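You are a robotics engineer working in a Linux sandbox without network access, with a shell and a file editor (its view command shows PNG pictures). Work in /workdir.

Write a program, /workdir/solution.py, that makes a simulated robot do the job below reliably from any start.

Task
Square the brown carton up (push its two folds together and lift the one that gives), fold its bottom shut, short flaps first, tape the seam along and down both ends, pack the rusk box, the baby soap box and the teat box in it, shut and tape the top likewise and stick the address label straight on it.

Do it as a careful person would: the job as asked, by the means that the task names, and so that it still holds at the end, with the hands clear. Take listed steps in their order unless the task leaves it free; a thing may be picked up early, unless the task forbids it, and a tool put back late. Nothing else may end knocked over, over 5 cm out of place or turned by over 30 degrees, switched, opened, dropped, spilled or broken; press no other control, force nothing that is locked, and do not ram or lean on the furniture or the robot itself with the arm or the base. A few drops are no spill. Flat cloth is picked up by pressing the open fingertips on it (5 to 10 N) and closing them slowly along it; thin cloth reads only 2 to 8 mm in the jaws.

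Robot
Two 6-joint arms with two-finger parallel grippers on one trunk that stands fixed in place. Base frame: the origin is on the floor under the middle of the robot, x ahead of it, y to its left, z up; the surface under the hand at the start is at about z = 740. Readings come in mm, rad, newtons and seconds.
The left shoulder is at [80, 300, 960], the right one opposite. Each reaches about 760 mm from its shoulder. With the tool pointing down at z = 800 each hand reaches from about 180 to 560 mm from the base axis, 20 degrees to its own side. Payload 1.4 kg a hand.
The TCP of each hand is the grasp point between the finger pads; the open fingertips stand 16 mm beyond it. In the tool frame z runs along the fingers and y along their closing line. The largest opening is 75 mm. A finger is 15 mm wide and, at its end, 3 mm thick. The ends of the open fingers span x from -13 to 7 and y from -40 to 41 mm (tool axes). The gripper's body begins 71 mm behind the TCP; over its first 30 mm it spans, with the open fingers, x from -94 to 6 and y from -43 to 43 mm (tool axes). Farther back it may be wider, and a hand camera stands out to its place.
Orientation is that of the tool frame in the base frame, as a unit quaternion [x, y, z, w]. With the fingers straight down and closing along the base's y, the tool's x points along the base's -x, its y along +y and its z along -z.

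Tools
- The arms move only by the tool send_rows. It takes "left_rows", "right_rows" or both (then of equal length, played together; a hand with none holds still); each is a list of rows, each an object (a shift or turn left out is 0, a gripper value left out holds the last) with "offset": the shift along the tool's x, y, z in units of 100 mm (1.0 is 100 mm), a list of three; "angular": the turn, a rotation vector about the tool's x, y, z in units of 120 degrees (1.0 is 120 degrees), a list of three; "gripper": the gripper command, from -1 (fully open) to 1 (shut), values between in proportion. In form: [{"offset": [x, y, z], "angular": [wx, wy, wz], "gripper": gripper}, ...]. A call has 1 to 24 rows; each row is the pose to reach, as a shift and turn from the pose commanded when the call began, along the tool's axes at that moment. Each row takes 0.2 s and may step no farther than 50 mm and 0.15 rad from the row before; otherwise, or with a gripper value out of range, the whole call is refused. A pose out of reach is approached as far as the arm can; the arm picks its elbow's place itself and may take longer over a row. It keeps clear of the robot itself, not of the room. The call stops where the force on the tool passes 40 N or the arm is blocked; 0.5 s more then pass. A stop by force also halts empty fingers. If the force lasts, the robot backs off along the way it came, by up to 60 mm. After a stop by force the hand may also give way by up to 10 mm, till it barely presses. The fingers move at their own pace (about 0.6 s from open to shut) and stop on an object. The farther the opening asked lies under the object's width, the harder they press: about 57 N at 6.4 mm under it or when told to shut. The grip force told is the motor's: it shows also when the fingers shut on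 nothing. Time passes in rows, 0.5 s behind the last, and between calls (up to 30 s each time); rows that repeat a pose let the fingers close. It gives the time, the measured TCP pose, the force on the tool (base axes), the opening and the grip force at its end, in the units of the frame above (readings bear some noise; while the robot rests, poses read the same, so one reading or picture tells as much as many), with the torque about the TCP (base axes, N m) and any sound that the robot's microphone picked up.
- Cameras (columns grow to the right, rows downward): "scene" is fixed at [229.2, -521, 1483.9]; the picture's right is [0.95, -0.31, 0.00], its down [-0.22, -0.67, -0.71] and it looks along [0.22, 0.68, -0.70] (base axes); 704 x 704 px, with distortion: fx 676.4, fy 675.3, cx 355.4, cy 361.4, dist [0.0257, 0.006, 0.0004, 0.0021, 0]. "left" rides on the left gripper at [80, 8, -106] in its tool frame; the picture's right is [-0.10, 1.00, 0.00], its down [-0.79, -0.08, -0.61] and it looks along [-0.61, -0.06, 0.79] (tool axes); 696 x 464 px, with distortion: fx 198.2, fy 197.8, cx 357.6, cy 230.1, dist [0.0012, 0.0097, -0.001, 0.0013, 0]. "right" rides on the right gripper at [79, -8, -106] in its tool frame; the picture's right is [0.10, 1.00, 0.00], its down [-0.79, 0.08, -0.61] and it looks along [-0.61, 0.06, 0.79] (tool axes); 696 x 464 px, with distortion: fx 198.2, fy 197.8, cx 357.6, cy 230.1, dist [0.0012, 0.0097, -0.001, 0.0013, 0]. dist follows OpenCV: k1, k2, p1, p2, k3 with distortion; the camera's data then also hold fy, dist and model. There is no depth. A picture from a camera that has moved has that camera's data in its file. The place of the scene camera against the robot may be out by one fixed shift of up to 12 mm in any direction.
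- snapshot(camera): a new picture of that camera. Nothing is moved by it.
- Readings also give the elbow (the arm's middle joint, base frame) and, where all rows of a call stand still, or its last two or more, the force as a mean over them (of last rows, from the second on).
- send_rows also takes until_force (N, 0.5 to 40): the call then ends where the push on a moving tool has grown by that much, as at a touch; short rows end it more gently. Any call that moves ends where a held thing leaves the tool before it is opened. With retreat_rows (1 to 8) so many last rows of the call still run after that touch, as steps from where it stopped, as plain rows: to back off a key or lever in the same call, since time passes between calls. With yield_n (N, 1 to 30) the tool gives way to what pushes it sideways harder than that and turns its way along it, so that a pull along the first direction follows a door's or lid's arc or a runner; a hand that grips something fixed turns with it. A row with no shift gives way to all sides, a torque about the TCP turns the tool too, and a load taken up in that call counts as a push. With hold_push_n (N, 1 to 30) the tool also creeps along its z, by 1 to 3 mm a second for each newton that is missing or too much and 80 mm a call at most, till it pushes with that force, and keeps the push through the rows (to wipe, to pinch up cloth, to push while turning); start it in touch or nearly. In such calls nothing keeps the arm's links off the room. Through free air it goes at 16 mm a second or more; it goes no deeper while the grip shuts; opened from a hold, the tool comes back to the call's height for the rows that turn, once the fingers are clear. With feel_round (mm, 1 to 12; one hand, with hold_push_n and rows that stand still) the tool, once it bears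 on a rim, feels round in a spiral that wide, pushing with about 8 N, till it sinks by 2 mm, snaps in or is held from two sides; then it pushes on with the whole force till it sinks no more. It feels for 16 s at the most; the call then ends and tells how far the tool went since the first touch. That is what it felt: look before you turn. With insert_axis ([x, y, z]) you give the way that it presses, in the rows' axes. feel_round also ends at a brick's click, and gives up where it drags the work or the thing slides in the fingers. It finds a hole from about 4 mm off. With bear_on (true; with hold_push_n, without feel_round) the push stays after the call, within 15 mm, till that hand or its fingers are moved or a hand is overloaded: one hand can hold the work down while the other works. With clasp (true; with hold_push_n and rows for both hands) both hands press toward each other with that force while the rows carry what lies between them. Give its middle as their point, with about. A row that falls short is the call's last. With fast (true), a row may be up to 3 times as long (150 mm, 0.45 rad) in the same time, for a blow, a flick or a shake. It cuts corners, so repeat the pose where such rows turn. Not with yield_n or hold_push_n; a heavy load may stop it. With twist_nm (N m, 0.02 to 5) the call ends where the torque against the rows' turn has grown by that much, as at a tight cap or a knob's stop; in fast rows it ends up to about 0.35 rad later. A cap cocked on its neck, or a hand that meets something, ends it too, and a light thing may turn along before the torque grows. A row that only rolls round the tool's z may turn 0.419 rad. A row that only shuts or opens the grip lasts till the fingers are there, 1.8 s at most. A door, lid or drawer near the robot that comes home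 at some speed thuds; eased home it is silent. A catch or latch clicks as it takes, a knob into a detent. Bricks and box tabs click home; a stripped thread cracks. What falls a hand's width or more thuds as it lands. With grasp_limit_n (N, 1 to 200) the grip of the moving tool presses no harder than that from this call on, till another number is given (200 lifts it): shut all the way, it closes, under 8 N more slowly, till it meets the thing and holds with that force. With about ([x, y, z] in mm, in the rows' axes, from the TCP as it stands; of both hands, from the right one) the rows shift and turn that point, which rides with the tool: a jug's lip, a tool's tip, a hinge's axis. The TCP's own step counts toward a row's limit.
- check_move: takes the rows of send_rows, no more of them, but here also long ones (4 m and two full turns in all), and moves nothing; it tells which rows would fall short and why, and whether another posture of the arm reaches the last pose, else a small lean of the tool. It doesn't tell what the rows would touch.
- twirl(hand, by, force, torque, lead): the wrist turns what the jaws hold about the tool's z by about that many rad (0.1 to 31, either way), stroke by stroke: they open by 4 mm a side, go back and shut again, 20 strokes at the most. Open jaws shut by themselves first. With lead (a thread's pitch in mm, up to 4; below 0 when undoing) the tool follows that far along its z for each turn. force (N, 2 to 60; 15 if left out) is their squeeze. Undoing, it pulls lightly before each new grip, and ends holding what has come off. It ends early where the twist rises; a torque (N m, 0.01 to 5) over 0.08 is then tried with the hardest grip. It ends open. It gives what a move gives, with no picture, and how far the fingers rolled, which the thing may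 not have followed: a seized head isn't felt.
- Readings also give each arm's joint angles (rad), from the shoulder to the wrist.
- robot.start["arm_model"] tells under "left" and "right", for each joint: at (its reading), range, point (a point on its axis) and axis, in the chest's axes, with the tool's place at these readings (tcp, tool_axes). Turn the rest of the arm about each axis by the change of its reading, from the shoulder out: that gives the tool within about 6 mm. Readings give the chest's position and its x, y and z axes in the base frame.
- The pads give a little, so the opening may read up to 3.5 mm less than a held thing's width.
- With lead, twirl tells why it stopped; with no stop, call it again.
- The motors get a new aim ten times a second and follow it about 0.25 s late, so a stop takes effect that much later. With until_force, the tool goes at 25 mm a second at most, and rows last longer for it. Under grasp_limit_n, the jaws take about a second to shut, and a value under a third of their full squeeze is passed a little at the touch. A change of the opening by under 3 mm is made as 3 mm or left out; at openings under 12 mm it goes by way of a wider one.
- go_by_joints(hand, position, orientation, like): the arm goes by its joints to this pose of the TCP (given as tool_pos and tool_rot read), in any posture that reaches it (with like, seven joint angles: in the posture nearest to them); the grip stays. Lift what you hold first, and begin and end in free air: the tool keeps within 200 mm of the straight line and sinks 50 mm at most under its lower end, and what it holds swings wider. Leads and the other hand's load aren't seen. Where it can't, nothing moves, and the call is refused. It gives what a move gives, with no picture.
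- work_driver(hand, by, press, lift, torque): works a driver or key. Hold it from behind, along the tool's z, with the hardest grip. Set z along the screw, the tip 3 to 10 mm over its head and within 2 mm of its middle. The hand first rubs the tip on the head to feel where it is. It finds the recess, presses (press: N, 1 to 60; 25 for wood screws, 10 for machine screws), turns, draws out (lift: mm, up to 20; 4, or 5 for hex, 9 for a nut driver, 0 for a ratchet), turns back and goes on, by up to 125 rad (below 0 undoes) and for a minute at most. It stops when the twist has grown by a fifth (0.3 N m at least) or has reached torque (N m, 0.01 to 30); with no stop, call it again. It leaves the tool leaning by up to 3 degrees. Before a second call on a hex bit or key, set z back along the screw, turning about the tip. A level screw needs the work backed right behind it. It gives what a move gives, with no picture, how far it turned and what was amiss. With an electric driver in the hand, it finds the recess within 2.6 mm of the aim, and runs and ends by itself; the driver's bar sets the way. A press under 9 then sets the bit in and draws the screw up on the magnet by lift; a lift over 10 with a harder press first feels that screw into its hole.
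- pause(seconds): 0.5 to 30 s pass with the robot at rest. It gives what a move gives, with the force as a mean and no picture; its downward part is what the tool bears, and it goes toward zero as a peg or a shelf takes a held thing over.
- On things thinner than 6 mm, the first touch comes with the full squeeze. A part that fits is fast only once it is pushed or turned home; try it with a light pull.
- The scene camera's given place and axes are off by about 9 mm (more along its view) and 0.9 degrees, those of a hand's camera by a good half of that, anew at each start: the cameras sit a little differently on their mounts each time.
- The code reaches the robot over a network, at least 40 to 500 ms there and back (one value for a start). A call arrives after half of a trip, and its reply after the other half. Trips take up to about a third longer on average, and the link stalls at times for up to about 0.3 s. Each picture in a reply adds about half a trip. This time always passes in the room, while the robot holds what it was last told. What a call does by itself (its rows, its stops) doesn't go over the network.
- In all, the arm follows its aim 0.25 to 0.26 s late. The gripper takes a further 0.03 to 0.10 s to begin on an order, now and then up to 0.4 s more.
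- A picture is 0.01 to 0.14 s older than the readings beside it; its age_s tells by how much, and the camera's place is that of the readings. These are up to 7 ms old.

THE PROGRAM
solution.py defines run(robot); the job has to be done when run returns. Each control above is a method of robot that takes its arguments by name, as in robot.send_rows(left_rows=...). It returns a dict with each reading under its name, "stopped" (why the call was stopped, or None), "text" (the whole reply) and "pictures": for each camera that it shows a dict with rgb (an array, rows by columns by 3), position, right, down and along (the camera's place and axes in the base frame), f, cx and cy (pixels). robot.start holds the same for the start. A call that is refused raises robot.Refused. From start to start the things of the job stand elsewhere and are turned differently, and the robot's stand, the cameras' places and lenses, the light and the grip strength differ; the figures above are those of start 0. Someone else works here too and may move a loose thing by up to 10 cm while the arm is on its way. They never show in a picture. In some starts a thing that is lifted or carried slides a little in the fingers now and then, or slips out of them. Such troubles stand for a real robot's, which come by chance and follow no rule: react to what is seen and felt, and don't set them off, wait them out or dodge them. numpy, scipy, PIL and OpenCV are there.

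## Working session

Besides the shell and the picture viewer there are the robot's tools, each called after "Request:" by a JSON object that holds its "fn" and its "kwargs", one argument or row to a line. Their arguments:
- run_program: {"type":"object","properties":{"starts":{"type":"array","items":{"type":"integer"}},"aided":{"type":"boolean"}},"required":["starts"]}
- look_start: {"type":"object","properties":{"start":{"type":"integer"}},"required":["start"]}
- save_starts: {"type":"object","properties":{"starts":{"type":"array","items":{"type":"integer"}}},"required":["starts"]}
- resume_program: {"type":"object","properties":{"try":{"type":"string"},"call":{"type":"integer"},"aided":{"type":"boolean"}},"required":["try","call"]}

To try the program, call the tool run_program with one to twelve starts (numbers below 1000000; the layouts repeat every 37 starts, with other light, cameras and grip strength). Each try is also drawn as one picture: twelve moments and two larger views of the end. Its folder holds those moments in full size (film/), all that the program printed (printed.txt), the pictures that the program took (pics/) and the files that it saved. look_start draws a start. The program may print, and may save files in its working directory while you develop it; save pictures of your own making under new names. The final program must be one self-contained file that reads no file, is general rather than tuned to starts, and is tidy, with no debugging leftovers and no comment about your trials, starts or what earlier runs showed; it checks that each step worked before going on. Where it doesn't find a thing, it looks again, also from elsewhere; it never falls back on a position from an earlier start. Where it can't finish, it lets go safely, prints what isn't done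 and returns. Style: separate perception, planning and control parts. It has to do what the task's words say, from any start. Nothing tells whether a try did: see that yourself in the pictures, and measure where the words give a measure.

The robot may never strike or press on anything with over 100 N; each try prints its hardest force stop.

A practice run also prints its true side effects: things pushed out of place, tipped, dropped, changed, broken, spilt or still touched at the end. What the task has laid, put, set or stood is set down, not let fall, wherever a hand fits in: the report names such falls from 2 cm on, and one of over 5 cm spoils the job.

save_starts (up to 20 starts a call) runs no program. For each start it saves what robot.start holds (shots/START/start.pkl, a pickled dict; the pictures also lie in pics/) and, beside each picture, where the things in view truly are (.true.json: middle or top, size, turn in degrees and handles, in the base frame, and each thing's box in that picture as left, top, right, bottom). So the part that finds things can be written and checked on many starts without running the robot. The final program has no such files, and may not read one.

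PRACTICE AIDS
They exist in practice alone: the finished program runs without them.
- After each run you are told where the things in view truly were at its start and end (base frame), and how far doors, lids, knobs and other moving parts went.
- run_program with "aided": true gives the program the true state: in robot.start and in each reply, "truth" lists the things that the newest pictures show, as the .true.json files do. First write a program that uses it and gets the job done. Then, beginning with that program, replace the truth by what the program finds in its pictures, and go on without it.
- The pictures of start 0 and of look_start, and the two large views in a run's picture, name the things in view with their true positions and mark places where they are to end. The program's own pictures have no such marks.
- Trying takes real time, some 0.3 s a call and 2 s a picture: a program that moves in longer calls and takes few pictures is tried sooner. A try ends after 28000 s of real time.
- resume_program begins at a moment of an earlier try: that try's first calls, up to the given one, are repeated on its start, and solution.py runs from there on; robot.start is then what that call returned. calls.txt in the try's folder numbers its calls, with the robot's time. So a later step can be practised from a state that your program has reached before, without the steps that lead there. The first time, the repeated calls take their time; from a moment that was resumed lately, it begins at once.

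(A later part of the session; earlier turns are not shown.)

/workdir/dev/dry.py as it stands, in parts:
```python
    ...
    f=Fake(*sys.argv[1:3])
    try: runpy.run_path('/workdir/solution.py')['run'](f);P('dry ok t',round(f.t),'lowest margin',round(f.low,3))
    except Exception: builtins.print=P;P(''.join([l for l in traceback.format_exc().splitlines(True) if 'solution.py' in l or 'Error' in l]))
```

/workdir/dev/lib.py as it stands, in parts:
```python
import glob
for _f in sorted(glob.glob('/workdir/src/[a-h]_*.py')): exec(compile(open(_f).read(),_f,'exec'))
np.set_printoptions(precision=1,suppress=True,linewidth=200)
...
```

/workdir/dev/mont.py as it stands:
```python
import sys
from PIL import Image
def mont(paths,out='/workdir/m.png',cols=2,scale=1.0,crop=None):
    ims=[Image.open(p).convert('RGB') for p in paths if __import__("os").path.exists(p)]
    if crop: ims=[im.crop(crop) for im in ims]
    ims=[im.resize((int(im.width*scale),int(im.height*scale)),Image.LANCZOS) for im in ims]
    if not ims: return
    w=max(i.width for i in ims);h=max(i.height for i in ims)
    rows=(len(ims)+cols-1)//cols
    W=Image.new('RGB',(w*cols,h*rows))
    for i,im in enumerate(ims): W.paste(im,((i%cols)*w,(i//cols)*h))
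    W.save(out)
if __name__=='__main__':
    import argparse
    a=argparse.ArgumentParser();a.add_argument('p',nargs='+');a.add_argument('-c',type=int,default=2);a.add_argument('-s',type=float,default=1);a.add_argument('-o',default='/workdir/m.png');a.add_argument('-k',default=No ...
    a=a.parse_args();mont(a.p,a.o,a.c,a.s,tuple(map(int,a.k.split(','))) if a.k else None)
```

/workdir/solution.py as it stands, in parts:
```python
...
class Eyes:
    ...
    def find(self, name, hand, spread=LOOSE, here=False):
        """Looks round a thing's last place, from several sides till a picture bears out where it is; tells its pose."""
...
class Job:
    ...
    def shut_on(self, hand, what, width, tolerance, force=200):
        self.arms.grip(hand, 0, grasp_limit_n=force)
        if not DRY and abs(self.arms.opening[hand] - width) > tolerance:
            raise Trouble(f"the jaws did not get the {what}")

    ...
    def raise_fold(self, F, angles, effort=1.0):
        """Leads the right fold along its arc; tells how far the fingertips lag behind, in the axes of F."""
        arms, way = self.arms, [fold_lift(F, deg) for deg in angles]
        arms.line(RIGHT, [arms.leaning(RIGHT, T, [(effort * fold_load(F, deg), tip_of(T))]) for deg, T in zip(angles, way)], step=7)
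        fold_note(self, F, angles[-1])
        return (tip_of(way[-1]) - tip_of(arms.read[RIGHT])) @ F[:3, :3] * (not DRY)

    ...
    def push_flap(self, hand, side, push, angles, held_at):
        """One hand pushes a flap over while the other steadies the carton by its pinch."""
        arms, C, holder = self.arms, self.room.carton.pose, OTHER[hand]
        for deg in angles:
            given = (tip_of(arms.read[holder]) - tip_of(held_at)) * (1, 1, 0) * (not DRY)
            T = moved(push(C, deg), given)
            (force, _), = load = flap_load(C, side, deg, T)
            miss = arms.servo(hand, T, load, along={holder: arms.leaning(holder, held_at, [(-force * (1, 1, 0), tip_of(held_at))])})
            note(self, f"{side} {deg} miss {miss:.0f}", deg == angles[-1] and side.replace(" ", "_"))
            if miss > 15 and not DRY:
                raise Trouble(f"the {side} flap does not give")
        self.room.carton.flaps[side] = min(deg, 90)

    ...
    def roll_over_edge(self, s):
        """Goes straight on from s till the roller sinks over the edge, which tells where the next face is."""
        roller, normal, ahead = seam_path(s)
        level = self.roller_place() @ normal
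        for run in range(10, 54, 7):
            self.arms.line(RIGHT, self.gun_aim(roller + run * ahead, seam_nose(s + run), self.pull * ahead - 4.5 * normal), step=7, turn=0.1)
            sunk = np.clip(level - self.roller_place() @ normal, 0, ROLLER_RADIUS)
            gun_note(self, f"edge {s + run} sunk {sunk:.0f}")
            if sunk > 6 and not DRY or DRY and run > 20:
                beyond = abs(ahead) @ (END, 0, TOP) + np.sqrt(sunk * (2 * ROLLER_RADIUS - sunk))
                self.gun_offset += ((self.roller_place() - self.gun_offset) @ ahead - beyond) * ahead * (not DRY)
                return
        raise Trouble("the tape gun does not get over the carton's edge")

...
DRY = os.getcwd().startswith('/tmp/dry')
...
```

```bash
cd /workdir; cat > dev/final.py <<'EOF'
"""final.py: src without the dev instrumentation -> solution.py"""
import re,glob,ast,sys
text="\n\n\n".join(open(f).read().strip("\n") for f in sorted(glob.glob('/workdir/src/[a-h]_*.py')))+"\n"
text=re.sub(r"(?m)^ *(\w*note|log|mark)\(.*\n","",text)
text=re.sub(r"(?m)^ *self\.names = .*\n","",text)
for a,b in ((" and not DRY or DRY and run > 20",""),("not DRY and ",""),(" and not DRY",""),("DRY or ","")): text=text.replace(a,b)
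text=re.sub(r"= \(([^\n]*)\) \* \(not DRY\)\n",lambda m:("= "+m[1]+"\n") if m[1].count("(")==m[1].count(")") and m[1].find(")")>=m[1].find("(") and not re.search(r"\) \* \(",m[1]) else m[0],text)
text=text.replace(" * (not DRY)","")
assert "DRY" not in text,re.findall(".*DRY.*",text)
tree=ast.parse(text)
out=sys.argv[1] if len(sys.argv)>1 else '/workdir/solution.py'
open(out,'w').write(text)
# unused names
names=set()
for n in tree.body:
    if isinstance(n,(ast.FunctionDef,ast.ClassDef)):
        names.add(n.name)
        if isinstance(n,ast.ClassDef): names|={m.name for m in n.body if isinstance(m,ast.FunctionDef)}
    elif isinstance(n,ast.Assign): names|={x.id for t in n.targets for x in ast.walk(t) if isinstance(x,ast.Name)}
    elif isinstance(n,(ast.Import,ast.ImportFrom)): names|={a.asname or a.name for a in n.names}
print("unused:",[n for n in names if len(re.findall(r"\b"+n+r"\b",text))<2 and not n.startswith("__")])
print(len(text.split("\n")),"lines; longest",max(map(len,text.split("\n"))))
EOF
python3 dev/final.py /tmp/final.py; cat src/[a-h]_*.py > /tmp/all.py; diff -B /tmp/all.py /tmp/final.py | grep '^>' | grep -v '^> *$'; python3 -m pyflakes /tmp/final.py 2>&1 | head
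```

```text
unused: []
2134 lines; longest 141
>         return quality > GOOD_FIT[name] and np.linalg.norm(changes[self.slots[name]][:2]) < 10
>             if (covered & view.shows(points[:, 0], self.screens(None))).mean() > 0.9:
>         if abs(self.arms.opening[hand] - width) > tolerance:
>         return (tip_of(way[-1]) - tip_of(arms.read[RIGHT])) @ F[:3, :3]
>         F = raised(F, arms.feel_down(RIGHT, fold_lift(F, 0, 14, -1)) + 1)
>         F = raised(F, arms.feel_down(LEFT, fold_stop(F, 10, 0, 0)))
>             higher = arms.feel_down(hand, start @ T, step=3)
>             given = (tip_of(arms.read[holder]) - tip_of(held_at)) * (1, 1, 0)
>             if miss > 15:
>             error = self.roller_place() - roller - self.gun_offset
>             if sunk > 6:
>                 self.gun_offset += ((self.roller_place() - self.gun_offset) @ ahead - beyond) * ahead
>         if (before & after).sum() < 0.88 * (before | after).sum():
>         if not any("snap" in sound for sound in arms.heard):
>             slack += 0.7 * (beyond - slack)
>         if self.eyes.looks_white("label", LEFT):
python3.13: No module named pyflakes
```

```bash
cd /workdir; cat dev/harness.py; head -30 src/a_geometry.py
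```

```text
# ---- development harness (not part of the final program)
import os, sys, pickle, builtins, traceback
DRY = os.getcwd().startswith('/tmp/dry')
np.set_printoptions(precision=1, suppress=True, linewidth=200)
LOG = open('log.txt', 'w'); CALLS = open('who.txt', 'w')
def log(*a): builtins.print(*a, file=LOG, flush=True)
def ints(v): return str(np.round(v).astype(int).tolist()).replace(' ', '')
class Spy:
    def __init__(s, robot, n): s.r = robot; s.n = n; s.start = s.last = robot.start; s.Refused = robot.Refused; s.truth = {}; s.keep(robot.start)
    def keep(s, r):
        s.last = r; s.t = r.get('t', s.__dict__.get('t', 0))
        s.now = {t['name'].replace('brown carton ', ''): t for t in r.get('truth') or []}
        for k, t in s.now.items(): s.truth[k] = dict(t, t=s.t)
        return r
    def __getattr__(s, name):
        def call(**k):
            job = s.__dict__.get('job')
            if job and not DRY: os.makedirs('st', exist_ok=True); pickle.dump(state_of(job), open(f'st/{s.n}.pkl', 'wb'))
            s.n += 1; r = s.keep(getattr(s.r, name)(**k)); f = sys._getframe(); who = []
            while f:
                if isinstance(f.f_locals.get('self'), Job) or f.f_code.co_name == 'trial': who.append(f'{f.f_code.co_name}:{f.f_lineno}')
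                f = f.f_back
            builtins.print(s.n, f'{s.t:.0f}', name, *who[:2], r.get('stopped') or '', *[l for l in r.get('text', '').split('\n') if l.startswith('heard')], file=CALLS, flush=True)
            return r
        return call
def shot(job, cam, name):
    p = job.arms.picture(cam); a = job.arms
    if not DRY:
        pickle.dump(dict(p, read=dict(a.reading), opening=dict(a.opening), truth=a.robot.now), open(name + '.pkl', 'wb')); cv2.imwrite(name + '.png', p['rgb'][:, :, ::-1])
    return p
def true_carton(T, guess):
    if not ('left wall' in T and 'right wall' in T):
        c = T.get('brown carton')
        if not c: return None
        d = toward(c['yaw']); d = d * np.sign(d @ guess[:3, 0]); n = np.cross(Z, d); m = np.array(c['centre'])
        return pose(m + n * 76.75 * np.sign(n @ (guess[:3, 3] - m)), frame(Z, d))
    a, c = [np.array(T[k]['centre']) for k in ('left wall', 'right wall')]; d = toward(T['brown carton']['yaw']) if 'brown carton' in T else unit((c - a) * [1, 1, 0])
    return pose((a + c) / 2, frame(Z, d * np.sign(d @ guess[:3, 0])))
def note(job, tag='', snap=None, cam='scene'):
    a = job.arms; s = a.robot
    if snap: shot(job, cam, snap)
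    T = s.now; ab = lambda k: ''.join(w[0] for w in k.split()[:2]); out = []
    if DRY: T = {}
    for h in HANDS:
        F = a.push(h); e = tip_of(a.read[h]) - tip_of(a.aim[h])
        if np.linalg.norm(e) > 3: out.append(f'{h[0].upper()}e{ints(e)}F{ints(F)}')
    out += [f'w{a.opening[h]:.1f}' for h in HANDS if 'pinch' in str(tag)]
    out += [f"{ab(k)}={T[k]['now']:.0f}" for k in sorted(T) if ('flap' in k and abs(T[k]['now']) > 3) or k == 'left wall']
    c = T.get('brown carton')
    if c and job.room.carton and c['tilt'] > 60:
        C = job.room.carton.pose; D = true_carton(T, C)
        out.append(f"d{ints(app(inv(C), D[:3, 3]))} {wrap(facing(D) - facing(C)):.1f}deg t{c['tilt']}")
    elif c: out.append(f"{ints(c['centre'])} y{c['yaw']:.0f} t{c['tilt']}")
    log(f'[{s.t:.0f}] {tag}', *out, *a.heard[getattr(a, 'told', 0):]); a.told = len(a.heard)
def gun_note(job, w):
    a = job.arms; C = job.room.carton.pose; G = a.read[RIGHT] @ inv(a.held[RIGHT].grip); t = a.robot.now.get('blue tape gun')
    c = a.robot.now.get('brown carton'); log(f'[{a.robot.t:.0f}] {w} roller{ints(app(inv(C) @ G, ROLLER))} n{np.degrees(np.arctan2(-G[:3, 0] @ C[:3, 0], -G[2, 0])):.0f}', ints(C[:3, :3].T @ (t['centre'] - G[:3, 3])) if t else '', 'd' + ints(app(inv(C), true_carton(a.robot.now, C)[:3, 3])) if c else '', *[l[7:] for l in a.heard[getattr(a, 'told', 0):]]); a.told = len(a.heard)
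TN = {'stuck label': 'address label', 'label': 'address label', 'gun': 'blue tape gun', 'carton': 'brown carton'}
def vision_miss(eyes, name, T):
    if name != 'carton':
        t = T.get(TN.get(name, name)); C = eyes.pose_of(name)
        return t and f"{ints(C[:3, 3] - t['centre'])}{wrap(heading(C[:3, 0]) - t['yaw'] + 90 * ('label' in name), 180):.0f}"
    P = np.array([b[0][:3, 3] for b in eyes.room.carton.panels()]); e = {}
    for k, t in T.items():
        if k == 'brown carton' or 'wall' in k or 'flap' in k:
            Q = P[::3] if 'flap' not in k else np.delete(P, slice(0, 12, 3), 0); d = Q - t['centre']; e[k] = d[np.linalg.norm(d, axis=1).argmin()]
    if e: m = np.median([*e.values()], 0); return f"{ints(m)}~{max(np.linalg.norm(v - m) for v in e.values()):.0f}"
def sight_note(eyes, view, name, fits): eyes.fits.append([100 * f[2] for f in fits])
_sight = Eyes.sight
def noted_sight(eyes, views, name, span=0, turn=0):
    if DRY: return True
    r = eyes.arms.robot; eyes.fits = []
    for view in views: pickle.dump(dict(state_of(r.job), view={k: v for k, v in vars(view).items() if k not in ('rgb', 'tone')}, truth=view.truth, args=(name, span, turn)), open(f'v/{view.n}_{name[:4]}{span or ""}.pkl', 'wb'))
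    ok = _sight(eyes, views, name, span, turn); f = sys._getframe()
    while (not isinstance(f.f_locals.get('self'), Job) or f.f_code.co_name in ('reach_for', 'approach', 'pinch')) and f.f_code.co_name not in ('trial', 'survey'): f = f.f_back
    c = eyes.room.carton
    if span: log(f'@{view.n} {f.f_code.co_name} {view.hand[0]} {name[:4]}', ints(eyes.fits[0] if len(views) == 1 else [max(q) for q in eyes.fits]), vision_miss(eyes, name, r.now if len(views) == 1 else r.truth) if ok else 'NO', ints([c.skew, *c.flaps.values()]) if name == 'carton' and len(views) == 1 else '')
    return ok
def place_note(eyes, name, hand, q, ch):
    r = eyes.arms.robot; f = sys._getframe()
    while not isinstance(f.f_locals.get('self'), Job) or f.f_code.co_name in ('reach_for', 'pinch'): f = f.f_back
    if not DRY: log(f'@{r.n} glance {f.f_code.co_name} {hand[0]} {name[:4]}', ints(eyes.fits[-1]), ints(ch[:2]), vision_miss(eyes, name, r.now))
Eyes.fits = []
_view = Eyes.view
def noted_view(eyes, hand, target):
    v = _view(eyes, hand, target); r = eyes.arms.robot; v.n, v.truth = r.n, r.now
    if not DRY: os.makedirs('v', exist_ok=True); cv2.imwrite(f'v/{r.n}.png', v.rgb[:, :, ::-1])
    return v
Eyes.view = noted_view
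Eyes.sight = noted_sight
def state_of(job):
    d = {k: v for k, v in job.__dict__.items() if k not in ('room', 'arms', 'eyes')}
    if d.get('layout'): d['layout'] = {k: v for k, v in vars(d['layout']).items() if k != 'room'}
    return dict(job=d, things=job.room.things, carton=job.room.carton and job.room.carton.__dict__, aim=job.arms.aim, bias=job.arms.bias, held=job.arms.held, command=job.arms.command, errors={h: c.errors for h, c in job.arms.calibration.items()}, doubt=job.eyes.doubt)
def mark(job, name):
    n = job.arms.robot.n; log(f'== {name}: call {n} t {job.arms.robot.t:.0f}')
    pickle.dump(state_of(job), open(f'state_{n}.pkl', 'wb'))
def restore(job, st):
    job.__dict__.update(st['job']); job.room.things = st['things']; a = job.arms
    if st['job'].get('layout'): job.layout = Layout.__new__(Layout); vars(job.layout).update(st['job']['layout'], room=job.room)
    if st['carton']: job.room.carton = Carton(None, 0); job.room.carton.__dict__.update(st['carton'])
    a.bias, a.held, a.command = st['bias'], st.get('held', {}), dict(st.get('command', st['aim']))
    for h in HANDS: a.recalibrate(h, Calibration(h, st['errors'][h]) if 'errors' in st else a.calibration[h])
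    if 'doubt' in st: job.eyes.doubt = st['doubt']
def begin(robot, run=None, call=0):
    job = Job(Spy(robot, call))
    f = f'/workdir/runs/{run}/state_{call}.pkl'; job.arms.robot.job = job
    if not os.path.exists(f): f = f'/workdir/runs/{run}/st/{call}.pkl'
    if run and os.path.exists(f):
        restore(job, pickle.load(open(f, 'rb')))
    if DRY:
        if run: job.arms.robot.r.T = dict(job.arms.command); job.arms.read = dict(job.arms.aim)
        play = job.arms.play
        def checked(paths, jaws=None, **k):
            a = job.arms; n = max(map(len, paths.values())); w = {}; m = 9; keep = dict(a.read)
            for i in range(n):
                a.read.update({h: p[min(i, len(p) - 1)] for h, p in paths.items()})
                for h in paths:
                    op = dict(a.opening)
                    if (jaws or {}).get(h) is not None and i > 2: a.opening[h] = jaws[h]
                    c = a.clearance(h); a.opening = op; m = min(m, leeway(h, a.read[h]))
                    for nm, v in zip(c.names, c(joints(h, a.read[h]))[0]): w[h[0] + ':' + nm] = min(w.get(h[0] + ':' + nm, 99), v)
            a.read = keep; w = {k: round(float(v)) for k, v in w.items() if v < 8}
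            if w or m < .06:
                f = sys._getframe()
                while not isinstance(f.f_locals.get('self'), Job) and f.f_code.co_name != 'trial': f = f.f_back
                log(f'  ! {f.f_code.co_name}:{f.f_lineno} m{m:.2f} {w}')
            return play(paths, jaws, **k)
        job.arms.play = checked
    return job
def things6(job):
    for k, c, size, yaw in (('rusk box', (286, 178, 760), (125, 55, 40), -86), ('baby soap box', (391, 177, 756), (85, 55, 32), -88), ('teat box', (388, 361, 760), (90, 48, 40), 9), ('feeder', (546, 190, 777), (118, 120, 75), 0), ('label', (520, 190, 815), (114, 76, 1), 0), ('gun', (414, -451, 769), SIZES['gun'], -6)):
        job.room.things[k] = block(pose(c, rot(Z, yaw)), size)
    job.room.things['instructions'] = block(pose((712, -66, 872), rot(Y, 28)), (6, 420, 300))
def run(robot):
    try: trial(robot)
    except Exception as e: log("FAIL", repr(e), *[f"{f.name}:{f.lineno}" for f in traceback.extract_tb(e.__traceback__)[3:]])
def tumble_note(job, C):
    T = job.arms.robot.now
    if not DRY: log('    ', *[k + ints(app(inv(C), T[k]['centre'])) for k in ('left wall', 'right wall', 'back wall', 'brown carton') if k in T])
def things_true(job):
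    T = job.arms.robot.truth; l = T['address label']; T.setdefault('label feeder', dict(l, centre=np.add(l['centre'], 26 * toward(l['yaw'] + 90) - 38 * Z), size=(120, 118, 75)))
    for k, name in (('rusk box',) * 2, ('baby soap box',) * 2, ('teat box',) * 2, ('feeder', 'label feeder'), ('label', 'address label')):
        job.room.things[k] = block(pose(T[name]['centre'], rot(Z, T[name]['yaw'])), T[name]['size'])
    F = job.room.things['feeder'][0] @ pose((0, 0, 0), rot(Z, 90))
    job.room.things['instructions'] = block(F @ pose((166, -256, 95), rot(Y, 28)), (6, 420, 300))
    job.room.things['gun'] = block(F @ pose((-132, -650, -8)), SIZES['gun'])

def fold_note(job, F, tag):
    a = job.arms; T = a.robot.now; c = T.get('brown carton', {}); w = next((abs(T[k]['now'] - o) for k, o in (('left wall', 0), ('right wall', 0), ('back wall', 180)) if k in T), 0)
    log(f'[{a.robot.t:.0f}]', tag, f'L{ints(tip_of(a.read[LEFT]) - tip_of(fold_stop(F, 0, 0)))}F{ints(a.push(LEFT)[1:])}' if tag < 75 else '', f'Re{ints(tip_of(a.read[RIGHT]) - tip_of(fold_lift(F, tag)))}F{ints(a.push(RIGHT)[1:])}', f'w{w:.0f} t{c.get("tilt")}', ints(app(inv(F), c['centre'])) if c else '', c.get('yaw'))
def flat_true(job):
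    T = job.arms.robot.truth; c = T.get('brown carton')
    F = pose((*c['centre'][:2], TABLE), rot(Z, c['yaw'] + 90)) if c else pose((T['right wall']['centre'][0], T['right wall']['centre'][1] + 185, TABLE))
    job.room.carton = Carton(lying_pose(F, 2), True); job.room.carton.skew = 88.0
if DRY:
    def dry_discover(eyes, view, name):
        r = eyes.room; T = eyes.arms.robot.truth; at = lambda t, d=0: pose((*t['centre'][:2], TABLE), rot(Z, t['yaw'] + d)); F = at(T['brown carton'], 90)
        r.lay_out(name, F if name == 'carton' else at(T['address label'], 90) if name == 'label' else at(T[name]) if name in GOODS else F @ pose((63, -443, 0), rot(Z, 12))); return True
    Eyes.discover = dry_discover
    Eyes.is_in_place = lambda *a: True

def stages(job, first='find', last='put'):
    S = steps_of(job); N = list(S); at = lambda w: next(i for i, n in enumerate(N) if re.search(w, n))
    for name in N[at(first):at(last) + 1]:
        if not job.attempt(name, S[name]): return log('FAIL gave up', name)
        mark(job, name)
def trouble_note(job, e):
    log(f'TROUBLE @{job.arms.robot.n}', str(e)[:150], *[f"{f.name}:{f.lineno}" for f in traceback.extract_tb(e.__traceback__)[1:]])
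    if not DRY: shot(job, 'scene', f'trouble{job.arms.robot.n}')
def grip_note(eyes, hand, q, grip):
    a = eyes.arms; h = a.held[hand]; t = next((v for k, v in a.robot.now.items() if k.endswith(h.name)), None); T = a.read[hand]
    e = lambda g: ints(T[:3, :3].T @ (t['centre'] - (T @ inv(g))[:3, 3])) if t and not DRY else ''
    c = change_from(np.eye(4), inv(grip) @ h.grip); eyes.fits.clear()
    log(f'@{a.robot.n} grip {h.name[:4]} q{100 * q:.0f} slide', ints(c[[0, 2, 4]]), 'miss', e(h.grip), '>', e(grip))

def tape_note(eyes, view, orange, covered):
    if not DRY: log(f'@{view.n} tape {view.hand[0]}', ints(100 * (orange[::3, :2].min(1) - np.median(orange[:, 2:], (0, 1))).T))
def push(self, hand):
    """The force that the fingertips exert, reckoned from how far the joints trail their aims."""
    q = joints(hand, self.read[hand])
    weight = 1 / np.array([1, 1, 1, 0.15, 0.15, 0.15])
    torque = (joints(hand, self.aim[hand]) - q) * JOINT_STIFFNESS
    return np.linalg.lstsq(jacobian(hand, q, tip_of(self.read[hand])) * weight[:, None], torque * weight, rcond=None)[0]


Arms.push = push
def layout_note(T, margins): log('place', margins.__name__[:4], ints(T[:2, 3]), round(facing(T)), ints(list(margins(T))))
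"""Sets up, packs, tapes and labels a carton with two arms.

The parts, in order: geometry, arm model, room model and path planning,
control, perception, the steps of the job.  Lengths are in mm, forces in N
and angles in degrees, but joint angles in rad.  Poses are 4 x 4 matrices.
"""
import copy
import re
from contextlib import suppress
from functools import partial
from itertools import product
from types import SimpleNamespace

import cv2
import numpy as np
from scipy.ndimage import maximum_filter
from scipy.spatial.distance import cdist
from scipy.spatial.transform import Rotation


class Trouble(Exception):
    """A step could not be done or did not have its effect."""


# ---------------------------------------------------------------- geometry

X, Y, Z = np.eye(3)
FINGERTIP = np.array([0.0, 0.0, 16.0])
```

```bash
cd /workdir; ls dev/final.py; cat src/f_zlayout.py
```

```text
dev/final.py
# ---------------------------------------- planning: where the work is done

def best_place(handiest, margins, enough=12, turns=range(-45, 46, 5)):
    """The place near the handiest one that leaves most room, up to enough; margins(place) yields distances to spare."""
    def cost(change):
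        return np.linalg.norm(change * (1, 1, 1, 3, 3, 3)) / 30

    steps = range(-150, 151, 15)
    best, place = -np.inf, handiest
    for change in sorted(np.array([(x, y, 0, 0, 0, turn) for x in steps for y in steps for turn in turns]), key=cost):
        least, T = enough, nudged(handiest, change)
        if least - cost(change) <= best:
            break
        for spare in margins(T):
            least = min(least, spare)
            if least - cost(change) <= best:
                break
        else:
            best, place = least - cost(change), T
    layout_note(place, margins)
    return place


def best_touch(hand, touches, way, blocks, enough=np.inf):
    """Of the ways to touch the carton, the first that leaves the arm enough room, or most, while the carton goes this way."""
    return max(touches, key=lambda T: min(margin(hand, [C @ T for C in way], blocks, opening=0), enough))


def bulk(C):
    """The space that the standing carton takes."""
    return block(raised(shadow(C), 125), (2 * END, 2 * (HALF_WIDTH + CARD), 250))


def opening_space(F):
    """The space that the flat carton needs to be opened."""
    return block(F @ pose((0, -65, 80)), (2 * (HALF_HEIGHT + FLAP), 400, 160))


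class Layout:
    """The places for the stages of the job, each as near to where the arms work best as this room allows."""

    def __init__(self, room):
        self.room, self.gun_found = room, room.things["gun"][0]
        self.fixed = {name: b for name, b in room.things.items() if name not in (*GOODS, "gun", "table")}
        self.flat = footing(room.carton)
        if not self.can_open(self.flat):
            self.flat = best_place(pose((400, -45, TABLE)), self.opening_margins, 16)
        self.packing = best_place(carton_pose((360, -42), 185, False), self.packing_margins)
        self.bottom = best_place(carton_pose((435, -45), 138, True), self.turning_margins)
        self.standing = best_place(self.bottom, self.standing_margins)
        self.top = best_place(carton_pose((465, -72), 138, False), self.closing_margins)
        self.reserved = {"standing": bulk(self.standing), "bottom": bulk(self.bottom), "packing": bulk(self.packing)}
        self.gun_rest = best_place(pose((400, -440, self.gun_found[2, 3]), rot(Z, -95)), self.gun_margins, 20)
        self.gun_home = best_place(self.gun_found, self.home_margins, 18)

    def on_table(self, T, length, width):
        """How far a rectangle lies inside the table's front edge."""
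        return app(inv(self.fixed["label"][0]) @ T, rectangle(0, length, width))[:, 0].min() - TABLE_EDGE

    def can_open(self, F):
        return distance(opening_space(F), {"stand": self.fixed["stand"]}) > 12 and abs(heading(F[:3, 0])) < 25

    def opening_margins(self, F):
        C = lying_pose(F, 90)
        yield self.on_table(F, 64, 220)
        yield distance(opening_space(F), self.fixed)
        yield margin(RIGHT, [fold_lift(F, 0, 40), fold_lift(F, 90), fold_lift(F, 138)], self.fixed)
        yield margin(LEFT, [fold_stop(F, 3, 0), backed(roof_hook(C, 0), 45), roof_hook(C, TIPPED)], self.fixed)

    def packing_margins(self, C):
        yield self.on_table(C, 70, 70)
        yield distance(bulk(C), self.fixed)

    def standing_margins(self, C):
        yield distance(bulk(C), self.fixed) - 12
        yield margin(LEFT, [roof_pinch(C), backed(roof_pinch(C), 45), near_short_pinch(C, -4)], self.fixed)

    def closing_margins(self, C):
        yield self.on_table(C, 170, 110)
        yield distance(bulk(C), self.fixed) - 6
        rollers = [(seam_path(s)[0], seam_nose(s)) for s in (-128, -40, 105, TAPE_END)] + [TAPE_STANDOFF, *TAPE_CUT]
        yield margin(RIGHT, [gun_at(C, *roller) @ GUN_WORK_GRIP for roller in rollers], self.fixed, load_balls("gun", GUN_WORK_GRIP))
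        left_arm = arm_balls(LEFT, joints(LEFT, side_hold(C)), hand_balls(0))[0][0]
        yield cdist([app(gun_at(C, *roller), GUN_BUTT) for roller in rollers], left_arm).min() - 62
        pinches = [long_pinch(C, "far long", HANDED_OVER), long_pinch(C, "near long", 80)]
        yield margin(LEFT, [*pinches, backed(pinches[0], 36), near_short_pinch(C, -10), near_short_push(C, 163), side_hold(C)], self.fixed)
        yield margin(RIGHT, [far_short_pinch(C, 10), far_short_fork(C, 90), far_long_press(C, 45, 45)], self.fixed)

    def turning_margins(self, C):
        yield from self.closing_margins(C)
        yield min(distance(bulk(between(C, self.packing, f)), self.fixed) for f in (0.15, 0.3, 0.5))
        way = [C @ pose(-20 * Y), *way_onto_wall(self.packing, C)]
        yield max(margin(RIGHT, [stage @ T for stage in way], self.fixed) for T in wall_touches(C, -10 * Z, -Y))

    def labelling_margins(self, C):
        L, S, shut = self.fixed["label"][0], C @ LABEL_SPOT, block(C, (2 * END, 2 * (HALF_WIDTH + CARD), 2 * TOP))
        yield self.on_table(C, 170, 110)
        yield distance(shut, self.fixed) + 15
        yield margin(LEFT, [L @ LABEL_GRIP, backed(L @ LABEL_GRIP, 50), *peeling_way(L)], {"carton": shut}, opening=36)
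        yield margin(LEFT, [label_hold(S, 100), label_hold(S, 9), backed(label_hold(S, 9), 90)], self.fixed)
        yield margin(RIGHT, [label_dab(S @ pose(-50 * Y), 100, 60), label_dab(S, -45)], self.fixed)

    def gun_margins(self, G):
        yield self.on_table(G, *SIZES["gun"][:2])
        yield distance(block(G, SIZES["gun"]), {**self.fixed, **self.reserved, "top": bulk(self.top)})
        yield margin(RIGHT, [raised(G @ grip, height) for grip in (GUN_CARRY_GRIP, GUN_WORK_GRIP) for height in (0, 80)], self.fixed)

    def room_by_stand(self, T):
        return margin(RIGHT, [raised(T, height) for height in (0, 20, 40, 60)], {"stand": self.fixed["stand"]}, opening=GUN_JAWS)

    def home_margins(self, G):
        shift, turn = gap(G, self.gun_found)
        yield 50 - max(shift, 130 * turn)
        yield self.room_by_stand(G @ GUN_CARRY_GRIP)

    def is_in_the_way(self, name):
        return distance(self.room.things[name], {**self.reserved, "flat": opening_space(self.flat)}) < 6

    def aside(self, held):
        """A place out of the way for the box in the left hand, if possible one that an upright hand reaches."""
        def margins(T):
            yield 3 * self.on_table(T, *size[:2]) + 30
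            yield distance(block(T, size), {**things, **self.reserved, "flat": opening_space(self.flat)})
            grip = inv(T) @ eased(LEFT, T @ held.grip)
            yield 25 - 60 * gap(grip, held.grip)[1]
            yield self.room_to_grip(held.name, T, grip)

        size, things = GOODS[held.name], self.room.blocks(but=("table",))
        return best_place(pose((600, 260, held.origin[2, 3]), held.origin[:3, :3]), margins, 15)

    def room_to_grip(self, name, T, grip):
        return margin(LEFT, [T @ grip, eased(LEFT, backed(T @ grip, 80))], self.room.blocks(but=(name, "table")), opening=75)

    def best_grip(self, name, T):
        """The left hand's grip on a box at T, with the fingers as upright as there is room for."""
        def worth(angles):
            room = self.room_to_grip(name, T, box_grip(GOODS[name], *angles))
            return min(room, 8) + min(room, 25) / 8 - abs(angles[1]) / 8 - abs(angles[2]) / 3

        return box_grip(GOODS[name], *max(product((0, 180), (0, -6, 6), (0, -4, 4)), key=worth))

    def in_the_open(self, name):
        """A place that a box can be slid to, with room to grip it."""
        def margins(T):
            yield 3 * self.on_table(T, *size[:2])
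            yield from (distance(block(between(start, T, f), size), things) / f for f in (1, 0.6, 0.3))
            yield max(self.room_to_grip(name, T, box_grip(size, turn)) for turn in (0, 180))

        size, start, things = GOODS[name], self.room.things[name][0], self.room.blocks(but=(name, "table"))
        return best_place(start, margins, 18, turns=(0,))
```

```bash
cd /workdir; cat src/f_poses.py
```

```text
# ------------------------------------------- planning: where the hands go

TOP = HALF_HEIGHT + CARD / 2
END = HALF_LENGTH + CARD
TIPPED = 22


def carton_pose(place, yaw, on_flaps):
    """The carton's frame when its near short wall faces yaw; it stands on open flaps or a shut end."""
    return pose((*place, TABLE + (HALF_HEIGHT + FLAP if on_flaps else TOP)), rot(Z, yaw - 180))


def footing(carton):
    """The frame on the table under the lying carton's front wall."""
    return carton.pose @ inv(lying_pose(np.eye(4), 90 - carton.skew))


def pad_touches(hand, T, point):
    """Ways for a hand's pads to bear from above on a point of a thing at T; all in the thing's frame."""
    return [inv(T) @ put(app(T, point), aimed(tilt, yaw - 90 * SIDE[hand], roll))
            for tilt in (25, 15, 35, 45) for yaw in (0, -20, 20, -40, 40, -70, 70) for roll in (-90, 90)]


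# Where the fingertips bear to slide the flat carton, and the packed one.
FLAT_POINTS = dict(zip(HANDS, app(inv(lying_pose(np.eye(4), 2)), [(-20, 70, 9), (105, -60, 13)])))
LID_POINTS = {LEFT: (-85, 50, TOP), RIGHT: (85, -50, TOP)}


def fold_stop(F, off, height, lean=28):
    """The left fingertips on the table, beside the fold that stays down."""
    return F @ put((-32, HALF_LENGTH + 6 + off, height), rot(X, -lean) @ down(), (0, 3, 16))


def fold_lift(F, deg, off=0, height=0):
    """The right fingertips' edge in the crease of the fold that gives."""
    point = (-32, -off - HALF_LENGTH - 2 * HALF_WIDTH * cosd(deg), CARD + 2 * HALF_WIDTH * sind(deg) + height)
    return F @ put(point, rot(X, 25) @ down(), (0, 3, 16))


def fold_load(F, deg):
    across = np.interp(deg, (10, 30, 50, 70, 90, 110, 135), (14, 11, 8, 7.5, 4, 0, -2))
    return F[:3, :3] @ (0, across, np.interp(deg, (10, 30, 50, 70, 85, 100, 135), (1, 0, -3, -8, -17, -12, -7)))


def facing(C):
    return heading(-C[:3, 0]) % 360


def flap_pinch(C, side, deg, slant, along, out, turn):
    """Jaws round a flap, the fingers in its plane and slanted toward its x."""
    z = X * sind(slant) - Y * cosd(slant)
    return flap_frame(C, side, deg) @ put((along, out, 0), frame(z, turn * np.cross(Z, z)))


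def roof_pinch(C):
    """The left jaws on the flap that is uppermost while the carton lies."""
    return flap_pinch(C, "far long", 0, -30, 0, 50, 1)


def tipped(C, deg):
    """The lying carton, tipped about the far edge that it rests on."""
    edge = np.array([0, -HALF_WIDTH - CARD, -HALF_HEIGHT - FLAP])
    return C @ pose(edge, rot(X, -deg)) @ pose(-edge)


def roof_hook(C, deg):
    """The open jaws lift that flap while the carton tips; they are turned as they will be once it is TIPPED."""
    return put(tip_of(roof_pinch(tipped(C, deg))), roof_pinch(tipped(C, TIPPED))[:3, :3])


def aloft(C, height):
    """The open carton with its lowest corner at this height over the table."""
    return raised(C, TABLE + height + abs(C[2, :3]) @ (END, HALF_WIDTH + CARD, HALF_HEIGHT + FLAP) - C[2, 3])


def near_short_pinch(C, deg):
    return flap_pinch(C, "near short", deg, -20, 0, 52, 1)


def far_short_pinch(C, deg):
    return flap_pinch(C, "far short", deg, 28, -10, 52, -1)


def long_pinch(C, side, deg):
    """The left jaws on a long flap's near end, the fingers nearly along its hinge."""
    way = SIDES[side][1]
    slant = np.interp(C[2, 3] - TABLE, (TOP, HALF_HEIGHT + FLAP), (57 + 5 * way, 64))
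    return flap_pinch(C, side, deg, -slant * way, 93 * way, 60, way)


def flap_push(C, side, deg, lean, along):
    """Shut fingers on a flap: their slanted back on its free edge at first, then their tips on its face."""
    n = C[:3, :3] @ SIDES[side]
    R = frame(n * sind(lean) - Z * cosd(lean), n)
    F = flap_frame(C, side, deg)
    if deg < 45 + lean:
        return put(app(F, (along, FLAP, CARD / 2)), R, (-21, 0, 3))
    return put(app(F, (along, PUSH_RADIUS, CARD / 2)), R, (np.interp(deg - lean, (80, 130), (-8, 6)), 0, 16))


PUSH_RADIUS, FORK = 60.0, 36.0
SPRUNG, HANDED_OVER = 40.0, 65.0        # where a long flap springs back to, and where one hand takes it over from the other


def near_short_push(C, deg):
    return flap_push(C, "near short", deg, np.interp(deg, (135, 165), (-26, -15)), 0)


def fork_push(C, side, deg, R, along):
    """Open jaws astride a flap, the outer finger's pad on its face."""
    outer = np.sign(R[:, 1] @ C[:3, :3] @ SIDES[side])
    return put(app(flap_frame(C, side, deg), (along, PUSH_RADIUS - 4, CARD / 2)), R, (0, outer * FORK / 2, 16))


def near_short_fork(C, deg):
    return fork_push(C, "near short", deg, near_short_pinch(C, np.interp(deg, (0, 60), (-10, -25)))[:3, :3], 0)


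def far_short_fork(C, deg):
    return fork_push(C, "far short", deg, far_short_pinch(C, np.interp(deg, (10, 60), (10, 0)))[:3, :3], -10)


def flap_load(C, side, deg, T):
    """What the fingers exert to hold a flap at deg against its crease."""
    moment = (230 if "short" in side else 340) * np.interp(deg, (-10, 20, 90, 160), (0, 0.85, 1, 1.2))
    return [(-flap_frame(C, side, max(deg, 30))[:3, 2] * moment / PUSH_RADIUS, tip_of(T))]


def far_long_press(C, deg, height=0):
    """The right fingertips on the far long flap, clear of the near one's swing."""
    return put(app(flap_frame(C, "far long", deg), (-65, 44, CARD / 2)) + Z * height, aimed(20 + height / 4, facing(C) - 150, 45))


def seam_hold(C, deg=90):
    """The left fingertips on both long flaps, near the end where the tape will finish; with the jaws' opening."""
    _, across, height = app(flap_frame(np.eye(4), "far long", deg), (0, 56, CARD / 2))
    return put(app(C, (-60, 0, height)), aimed(35, facing(C) - 180), (7, 0, 16)), min(2 * across, 75)


def side_hold(C, height=0):
    """Shut fingertips on the far long flap, out of the tape gun's way."""
    return put(app(C, (-80, 60, TOP + height)), aimed(55, -90, -45))


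def wall_touch(point, normal, lean, slant):
    """Shut fingertips on an upright wall, slanted only about the tool's x so that their pads bear.

    The hand comes from above, leaning away from the robot by 'lean'.
    """
    away = np.cross(normal, Z) * np.sign(normal[1])
    up = Z * cosd(lean) + away * sind(lean)
    return put(point + 2 * normal, frame(-normal * cosd(slant) - up * sind(slant), Z * sind(lean) - away * cosd(lean)))


def wall_touches(C, axle, normal):
    """Ways to touch the carton where an axle comes out of a long wall, in the carton's frame."""
    point = app(C, axle + normal * (HALF_WIDTH + CARD))
    return [inv(C) @ wall_touch(point, C[:3, :3] @ normal, lean, slant) for lean in range(-70, 71, 7) for slant in (36, 45, 54)]


def tumbled(spot, height, deg):
    """The upside-down carton over a spot, its middle at this height, rolled away from the robot by deg."""
    return shadow(spot) @ pose(Z * height, rot(Y, deg))


def way_onto_wall(spot, C):
    turn = [tumbled(spot, height, deg) for height, deg in ((185, 30), (180, 60), (END + 22, 90), (END - 3, 90))]
    return [raised(C, 20), between(raised(C, 20), tumbled(spot, 185, 15), 0.6)] + turn


def way_upright(spot, C):
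    stages = (END + 20, 90), (145, 120), (125, 150), (78, 180), (TOP - 1, 180)
    return [raised(C, 12)] + [tumbled(spot, height, deg) for height, deg in stages]


def settled(C):
    """How the carton comes to rest from a pose on these ways."""
    quarters = round(np.arccos(np.clip(C[2, 2], -1, 1)) * 2 / np.pi)
    return tumbled(pose(C[:3, 3], rot(Z, heading(C[:3, 1]) - 90)), (HALF_HEIGHT + FLAP, END, TOP)[quarters], 90 * quarters)


FLOOR = 2 * CARD + 0.5 - TOP
BERTHS = {"rusk box": (20, -38, 0, -18), "baby soap box": (10, 32, 0, 9), "teat box": (20, -29, 40, -9)}     # x, y, height, tilt


def berth(name):
    along, across, base, _ = BERTHS[name]
    return pose((along, across, FLOOR + base + GOODS[name][2] / 2))


def stowing_way(name):
    """The hand's poses from the carton's mouth to a box's berth; a tilt keeps the hand off the long flaps."""
    (_, across, _, tilt), size = BERTHS[name], GOODS[name]
    last = raised(berth(name), size[1] / 2 * abs(sind(tilt)) + 1) @ pose((0, 0, 0), rot(X, tilt)) @ box_grip(size)
    stages = (-8, 148, 0), (-8, 100, 0.1), (-8, 62, 0.35), (-3, 34, 0.65)
    return [pose((x, across * part, z), rot(X, tilt * part) @ down(0)) for x, z, part in stages if z > last[2, 3] + 15] + [last]


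def box_grip(size, turn=0, pitch=0, roll=0):
    """The hand on a box, behind its middle, so that the box comes to lie clear of the near flap's swing."""
    return pose((0, 0, 0), rot(Z, turn)) @ put((-16, 0, size[2] / 2 - 19), rot(X, roll) @ rot(Y, pitch) @ down(0))


LABEL_GRIP = put((-41, 0, 0), aimed(60, 0, 90))
LABEL_SPOT = pose((0, -30, TOP + 0.5))


def peeling_way(L):
    return [L @ pose(shift) @ LABEL_GRIP for shift in ((-30, 0, 5), (-60, 0, 40), (-70, 0, 130))]


def label_hold(S, height):
    """The held end of the label at this height over its spot S, while its free end rests on the carton."""
    return S @ pose((98 - np.sqrt(97 ** 2 - min(height, 62) ** 2), 0, height)) @ LABEL_GRIP


def label_dab(S, x, height=0):
    return S @ put((x, 0, height), aimed(32, 135), (7, 0, 16))


# The tape gun's frame: x toward its nose, z along the roller.
GUN_WEIGHT, GUN_CENTRE, GUN_BUTT = 3.8, (30, 0, 0), (-137, -17, 0)
ROLLER, ROLLER_RADIUS = np.array([141.5, -50.5, 0]), 12.0
TAPE_START, TAPE_END = -174, 180
GUN_JAWS = 46
GUN_CARRY_GRIP = pose((-57, -17, 2), down(0))
GUN_WORK_GRIP = pose((-34, -17, -7), down(180))


def gun_at(C, roller, nose):
    """The gun with its roller's middle at this point of the carton; nose is its angle from straight down."""
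    R = frame(-C[:3, 1], -Z * cosd(nose) - C[:3, 0] * sind(nose))
    return put(app(C, roller), R, ROLLER)


def seam_path(s):
    """The roller's middle (x, z), the surface's normal and the way ahead, s mm from the middle of the seam."""
    side, beyond = (-1 if s > 0 else 1), max(abs(s) - END, 0)
    turn = min(np.degrees(beyond / ROLLER_RADIUS), 90)
    normal = np.array([side * sind(turn), 0, cosd(turn)])
    edge = np.array([side * min(abs(s), END), 0, TOP - max(beyond - ROLLER_RADIUS * np.pi / 2, 0)])
    return edge + ROLLER_RADIUS * normal, normal, np.cross(normal, Y)


def seam_nose(s):
    return np.interp(s, (-130, -95, -40, 40, 105, 125), (20, 8, 10, -20, -55, -60))


def seam_pressure(s):
    """Lighter round the edges, where the soft arm would jump."""
    return np.interp(abs(s), (95, 112, 132, 145), (7, 3, 3, 5.5))


# The roller's place and the nose's angle before the tape is laid, and while it is drawn over the blade.
TAPE_STANDOFF = seam_path(TAPE_START)[0] + (18, 0, 8), 20
TAPE_CUT = [(seam_path(TAPE_END)[0] + shift, -55) for shift in ((-22, -5, 15), (-45, -55, 110))]
# Where the tape has to be, with the hand that can look there and the surface's normal.
TAPE_LINES = ((LEFT, ((-105, 0, TOP), (105, 0, TOP)), Z),
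              (LEFT, ((-END, 0, TOP - 10), (-END, 0, TOP - 32)), -X),
              (RIGHT, ((END, 0, TOP - 10), (END, 0, TOP - 32)), X))
```

```bash
cd /workdir; ls runs/094_start1 | head -50 | tr '\n' ' '; grep -n -A30 "== tape the top" runs/094_start1/log.txt | cut -c1-200; python3 dev/mont.py runs/094_start1/trouble539.png runs/094_start1/slidcar.png runs/094_start1/far_long.png runs/094_start1/held.png -c 2 -s 0.9
```

```text
baby.pkl baby.png calls.txt carried.pkl carried.png far_long.pkl far_long.png far_short.pkl far_short.png film.png held.pkl held.png log.txt near_long.pkl near_long.png near_short.pkl near_short.png printed.txt rusk.pkl rusk.png slidcar.pkl slidcar.png solution.py st state_119.pkl state_131.pkl state_150.pkl state_192.pkl state_211.pkl state_278.pkl state_318.pkl state_338.pkl state_360.pkl state_380.pkl state_39.pkl state_426.pkl state_445.pkl state_512.pkl state_89.pkl teat.pkl teat.png trouble539.pkl trouble539.png trouble550.pkl trouble550.png trouble561.pkl trouble561.png trouble571.pkl trouble571.png v 264:== tape the top: call 512 t 1089
265-place labe [394,-213] 131 [194,56,31,25,30]
266-higher left -1.3
267-higher right -1.4
268-[1112] slid Le[-4,3,10]F[0,-5,-10] Re[-11,21,13]F[1,-4,-9] bb=90 bt=90 ft=90 lt=90 lw=90 rt=90 d[-6,0,0] 0.9deg t90
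269-@525 slide l cart [29,29,22,16,19,23] [0,-1,0]~1 [0,90,90,90,90]
270-@527 take_label l labe [17,23] NO 
271-@529 take_label l labe [23,23,22] NO 
272-@532 take_label l labe [22,34,34] [-1,3,0]0 
273-@534 take_label l labe [32,23] [-3,2,0]0 
274-@537 take_label l labe [31,21,11,9] [-3,3,0]0 
275-TROUBLE @539 stopped in row 5 (left hand): the force on the tool passed its limit at 45 N (the readings are from after the stop); the commanded pose is now the mea take_label:2099 reach_for:1612 l
276-regain right False [ 0.   0.2 -0.1  0.   0.  -0. ]
277-regain left False [-0.8  0.3 -3.6  0.2  0.5  0.2]
278-@548 take_label l labe [32,20,8,22] [-3,6,0]0 
279-TROUBLE @550 stopped in row 5 (left hand): the force on the tool passed its limit at 40 N (the readings are from after the stop); the commanded pose is now the mea take_label:2099 reach_for:1612 l
280-regain right False [ 0.1  0.1  0.   0.   0.  -0. ]
281-regain left False [-0.4  0.1 -2.5  0.2  0.5 -0. ]
282-@559 take_label l labe [30,24,8] [-3,6,0]1 
283-TROUBLE @561 stopped in row 5 (left hand): the force on the tool passed its limit at 41 N (the readings are from after the stop); the commanded pose is now the mea take_label:2099 reach_for:1612 l
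284-regain right False [-0.   0.1 -0.   0.   0.  -0. ]
285-regain left False [-1.5  0.9 -3.9  0.2  0.6  0.1]
286-@569 take_label l labe [31,24,6] [-3,6,0]1 
287-TROUBLE @571 stopped in row 5 (left hand): the force on the tool passed its limit at 54 N (the readings are from after the stop); the commanded pose is now the mea take_label:2099 reach_for:1612 l
288-regain right False [-0.   0.1  0.   0.   0.  -0. ]
289-regain left False [ 0.4 -0.4 -1.2 -0.2  0.1  0. ]
290-FAIL gave up take the label
```

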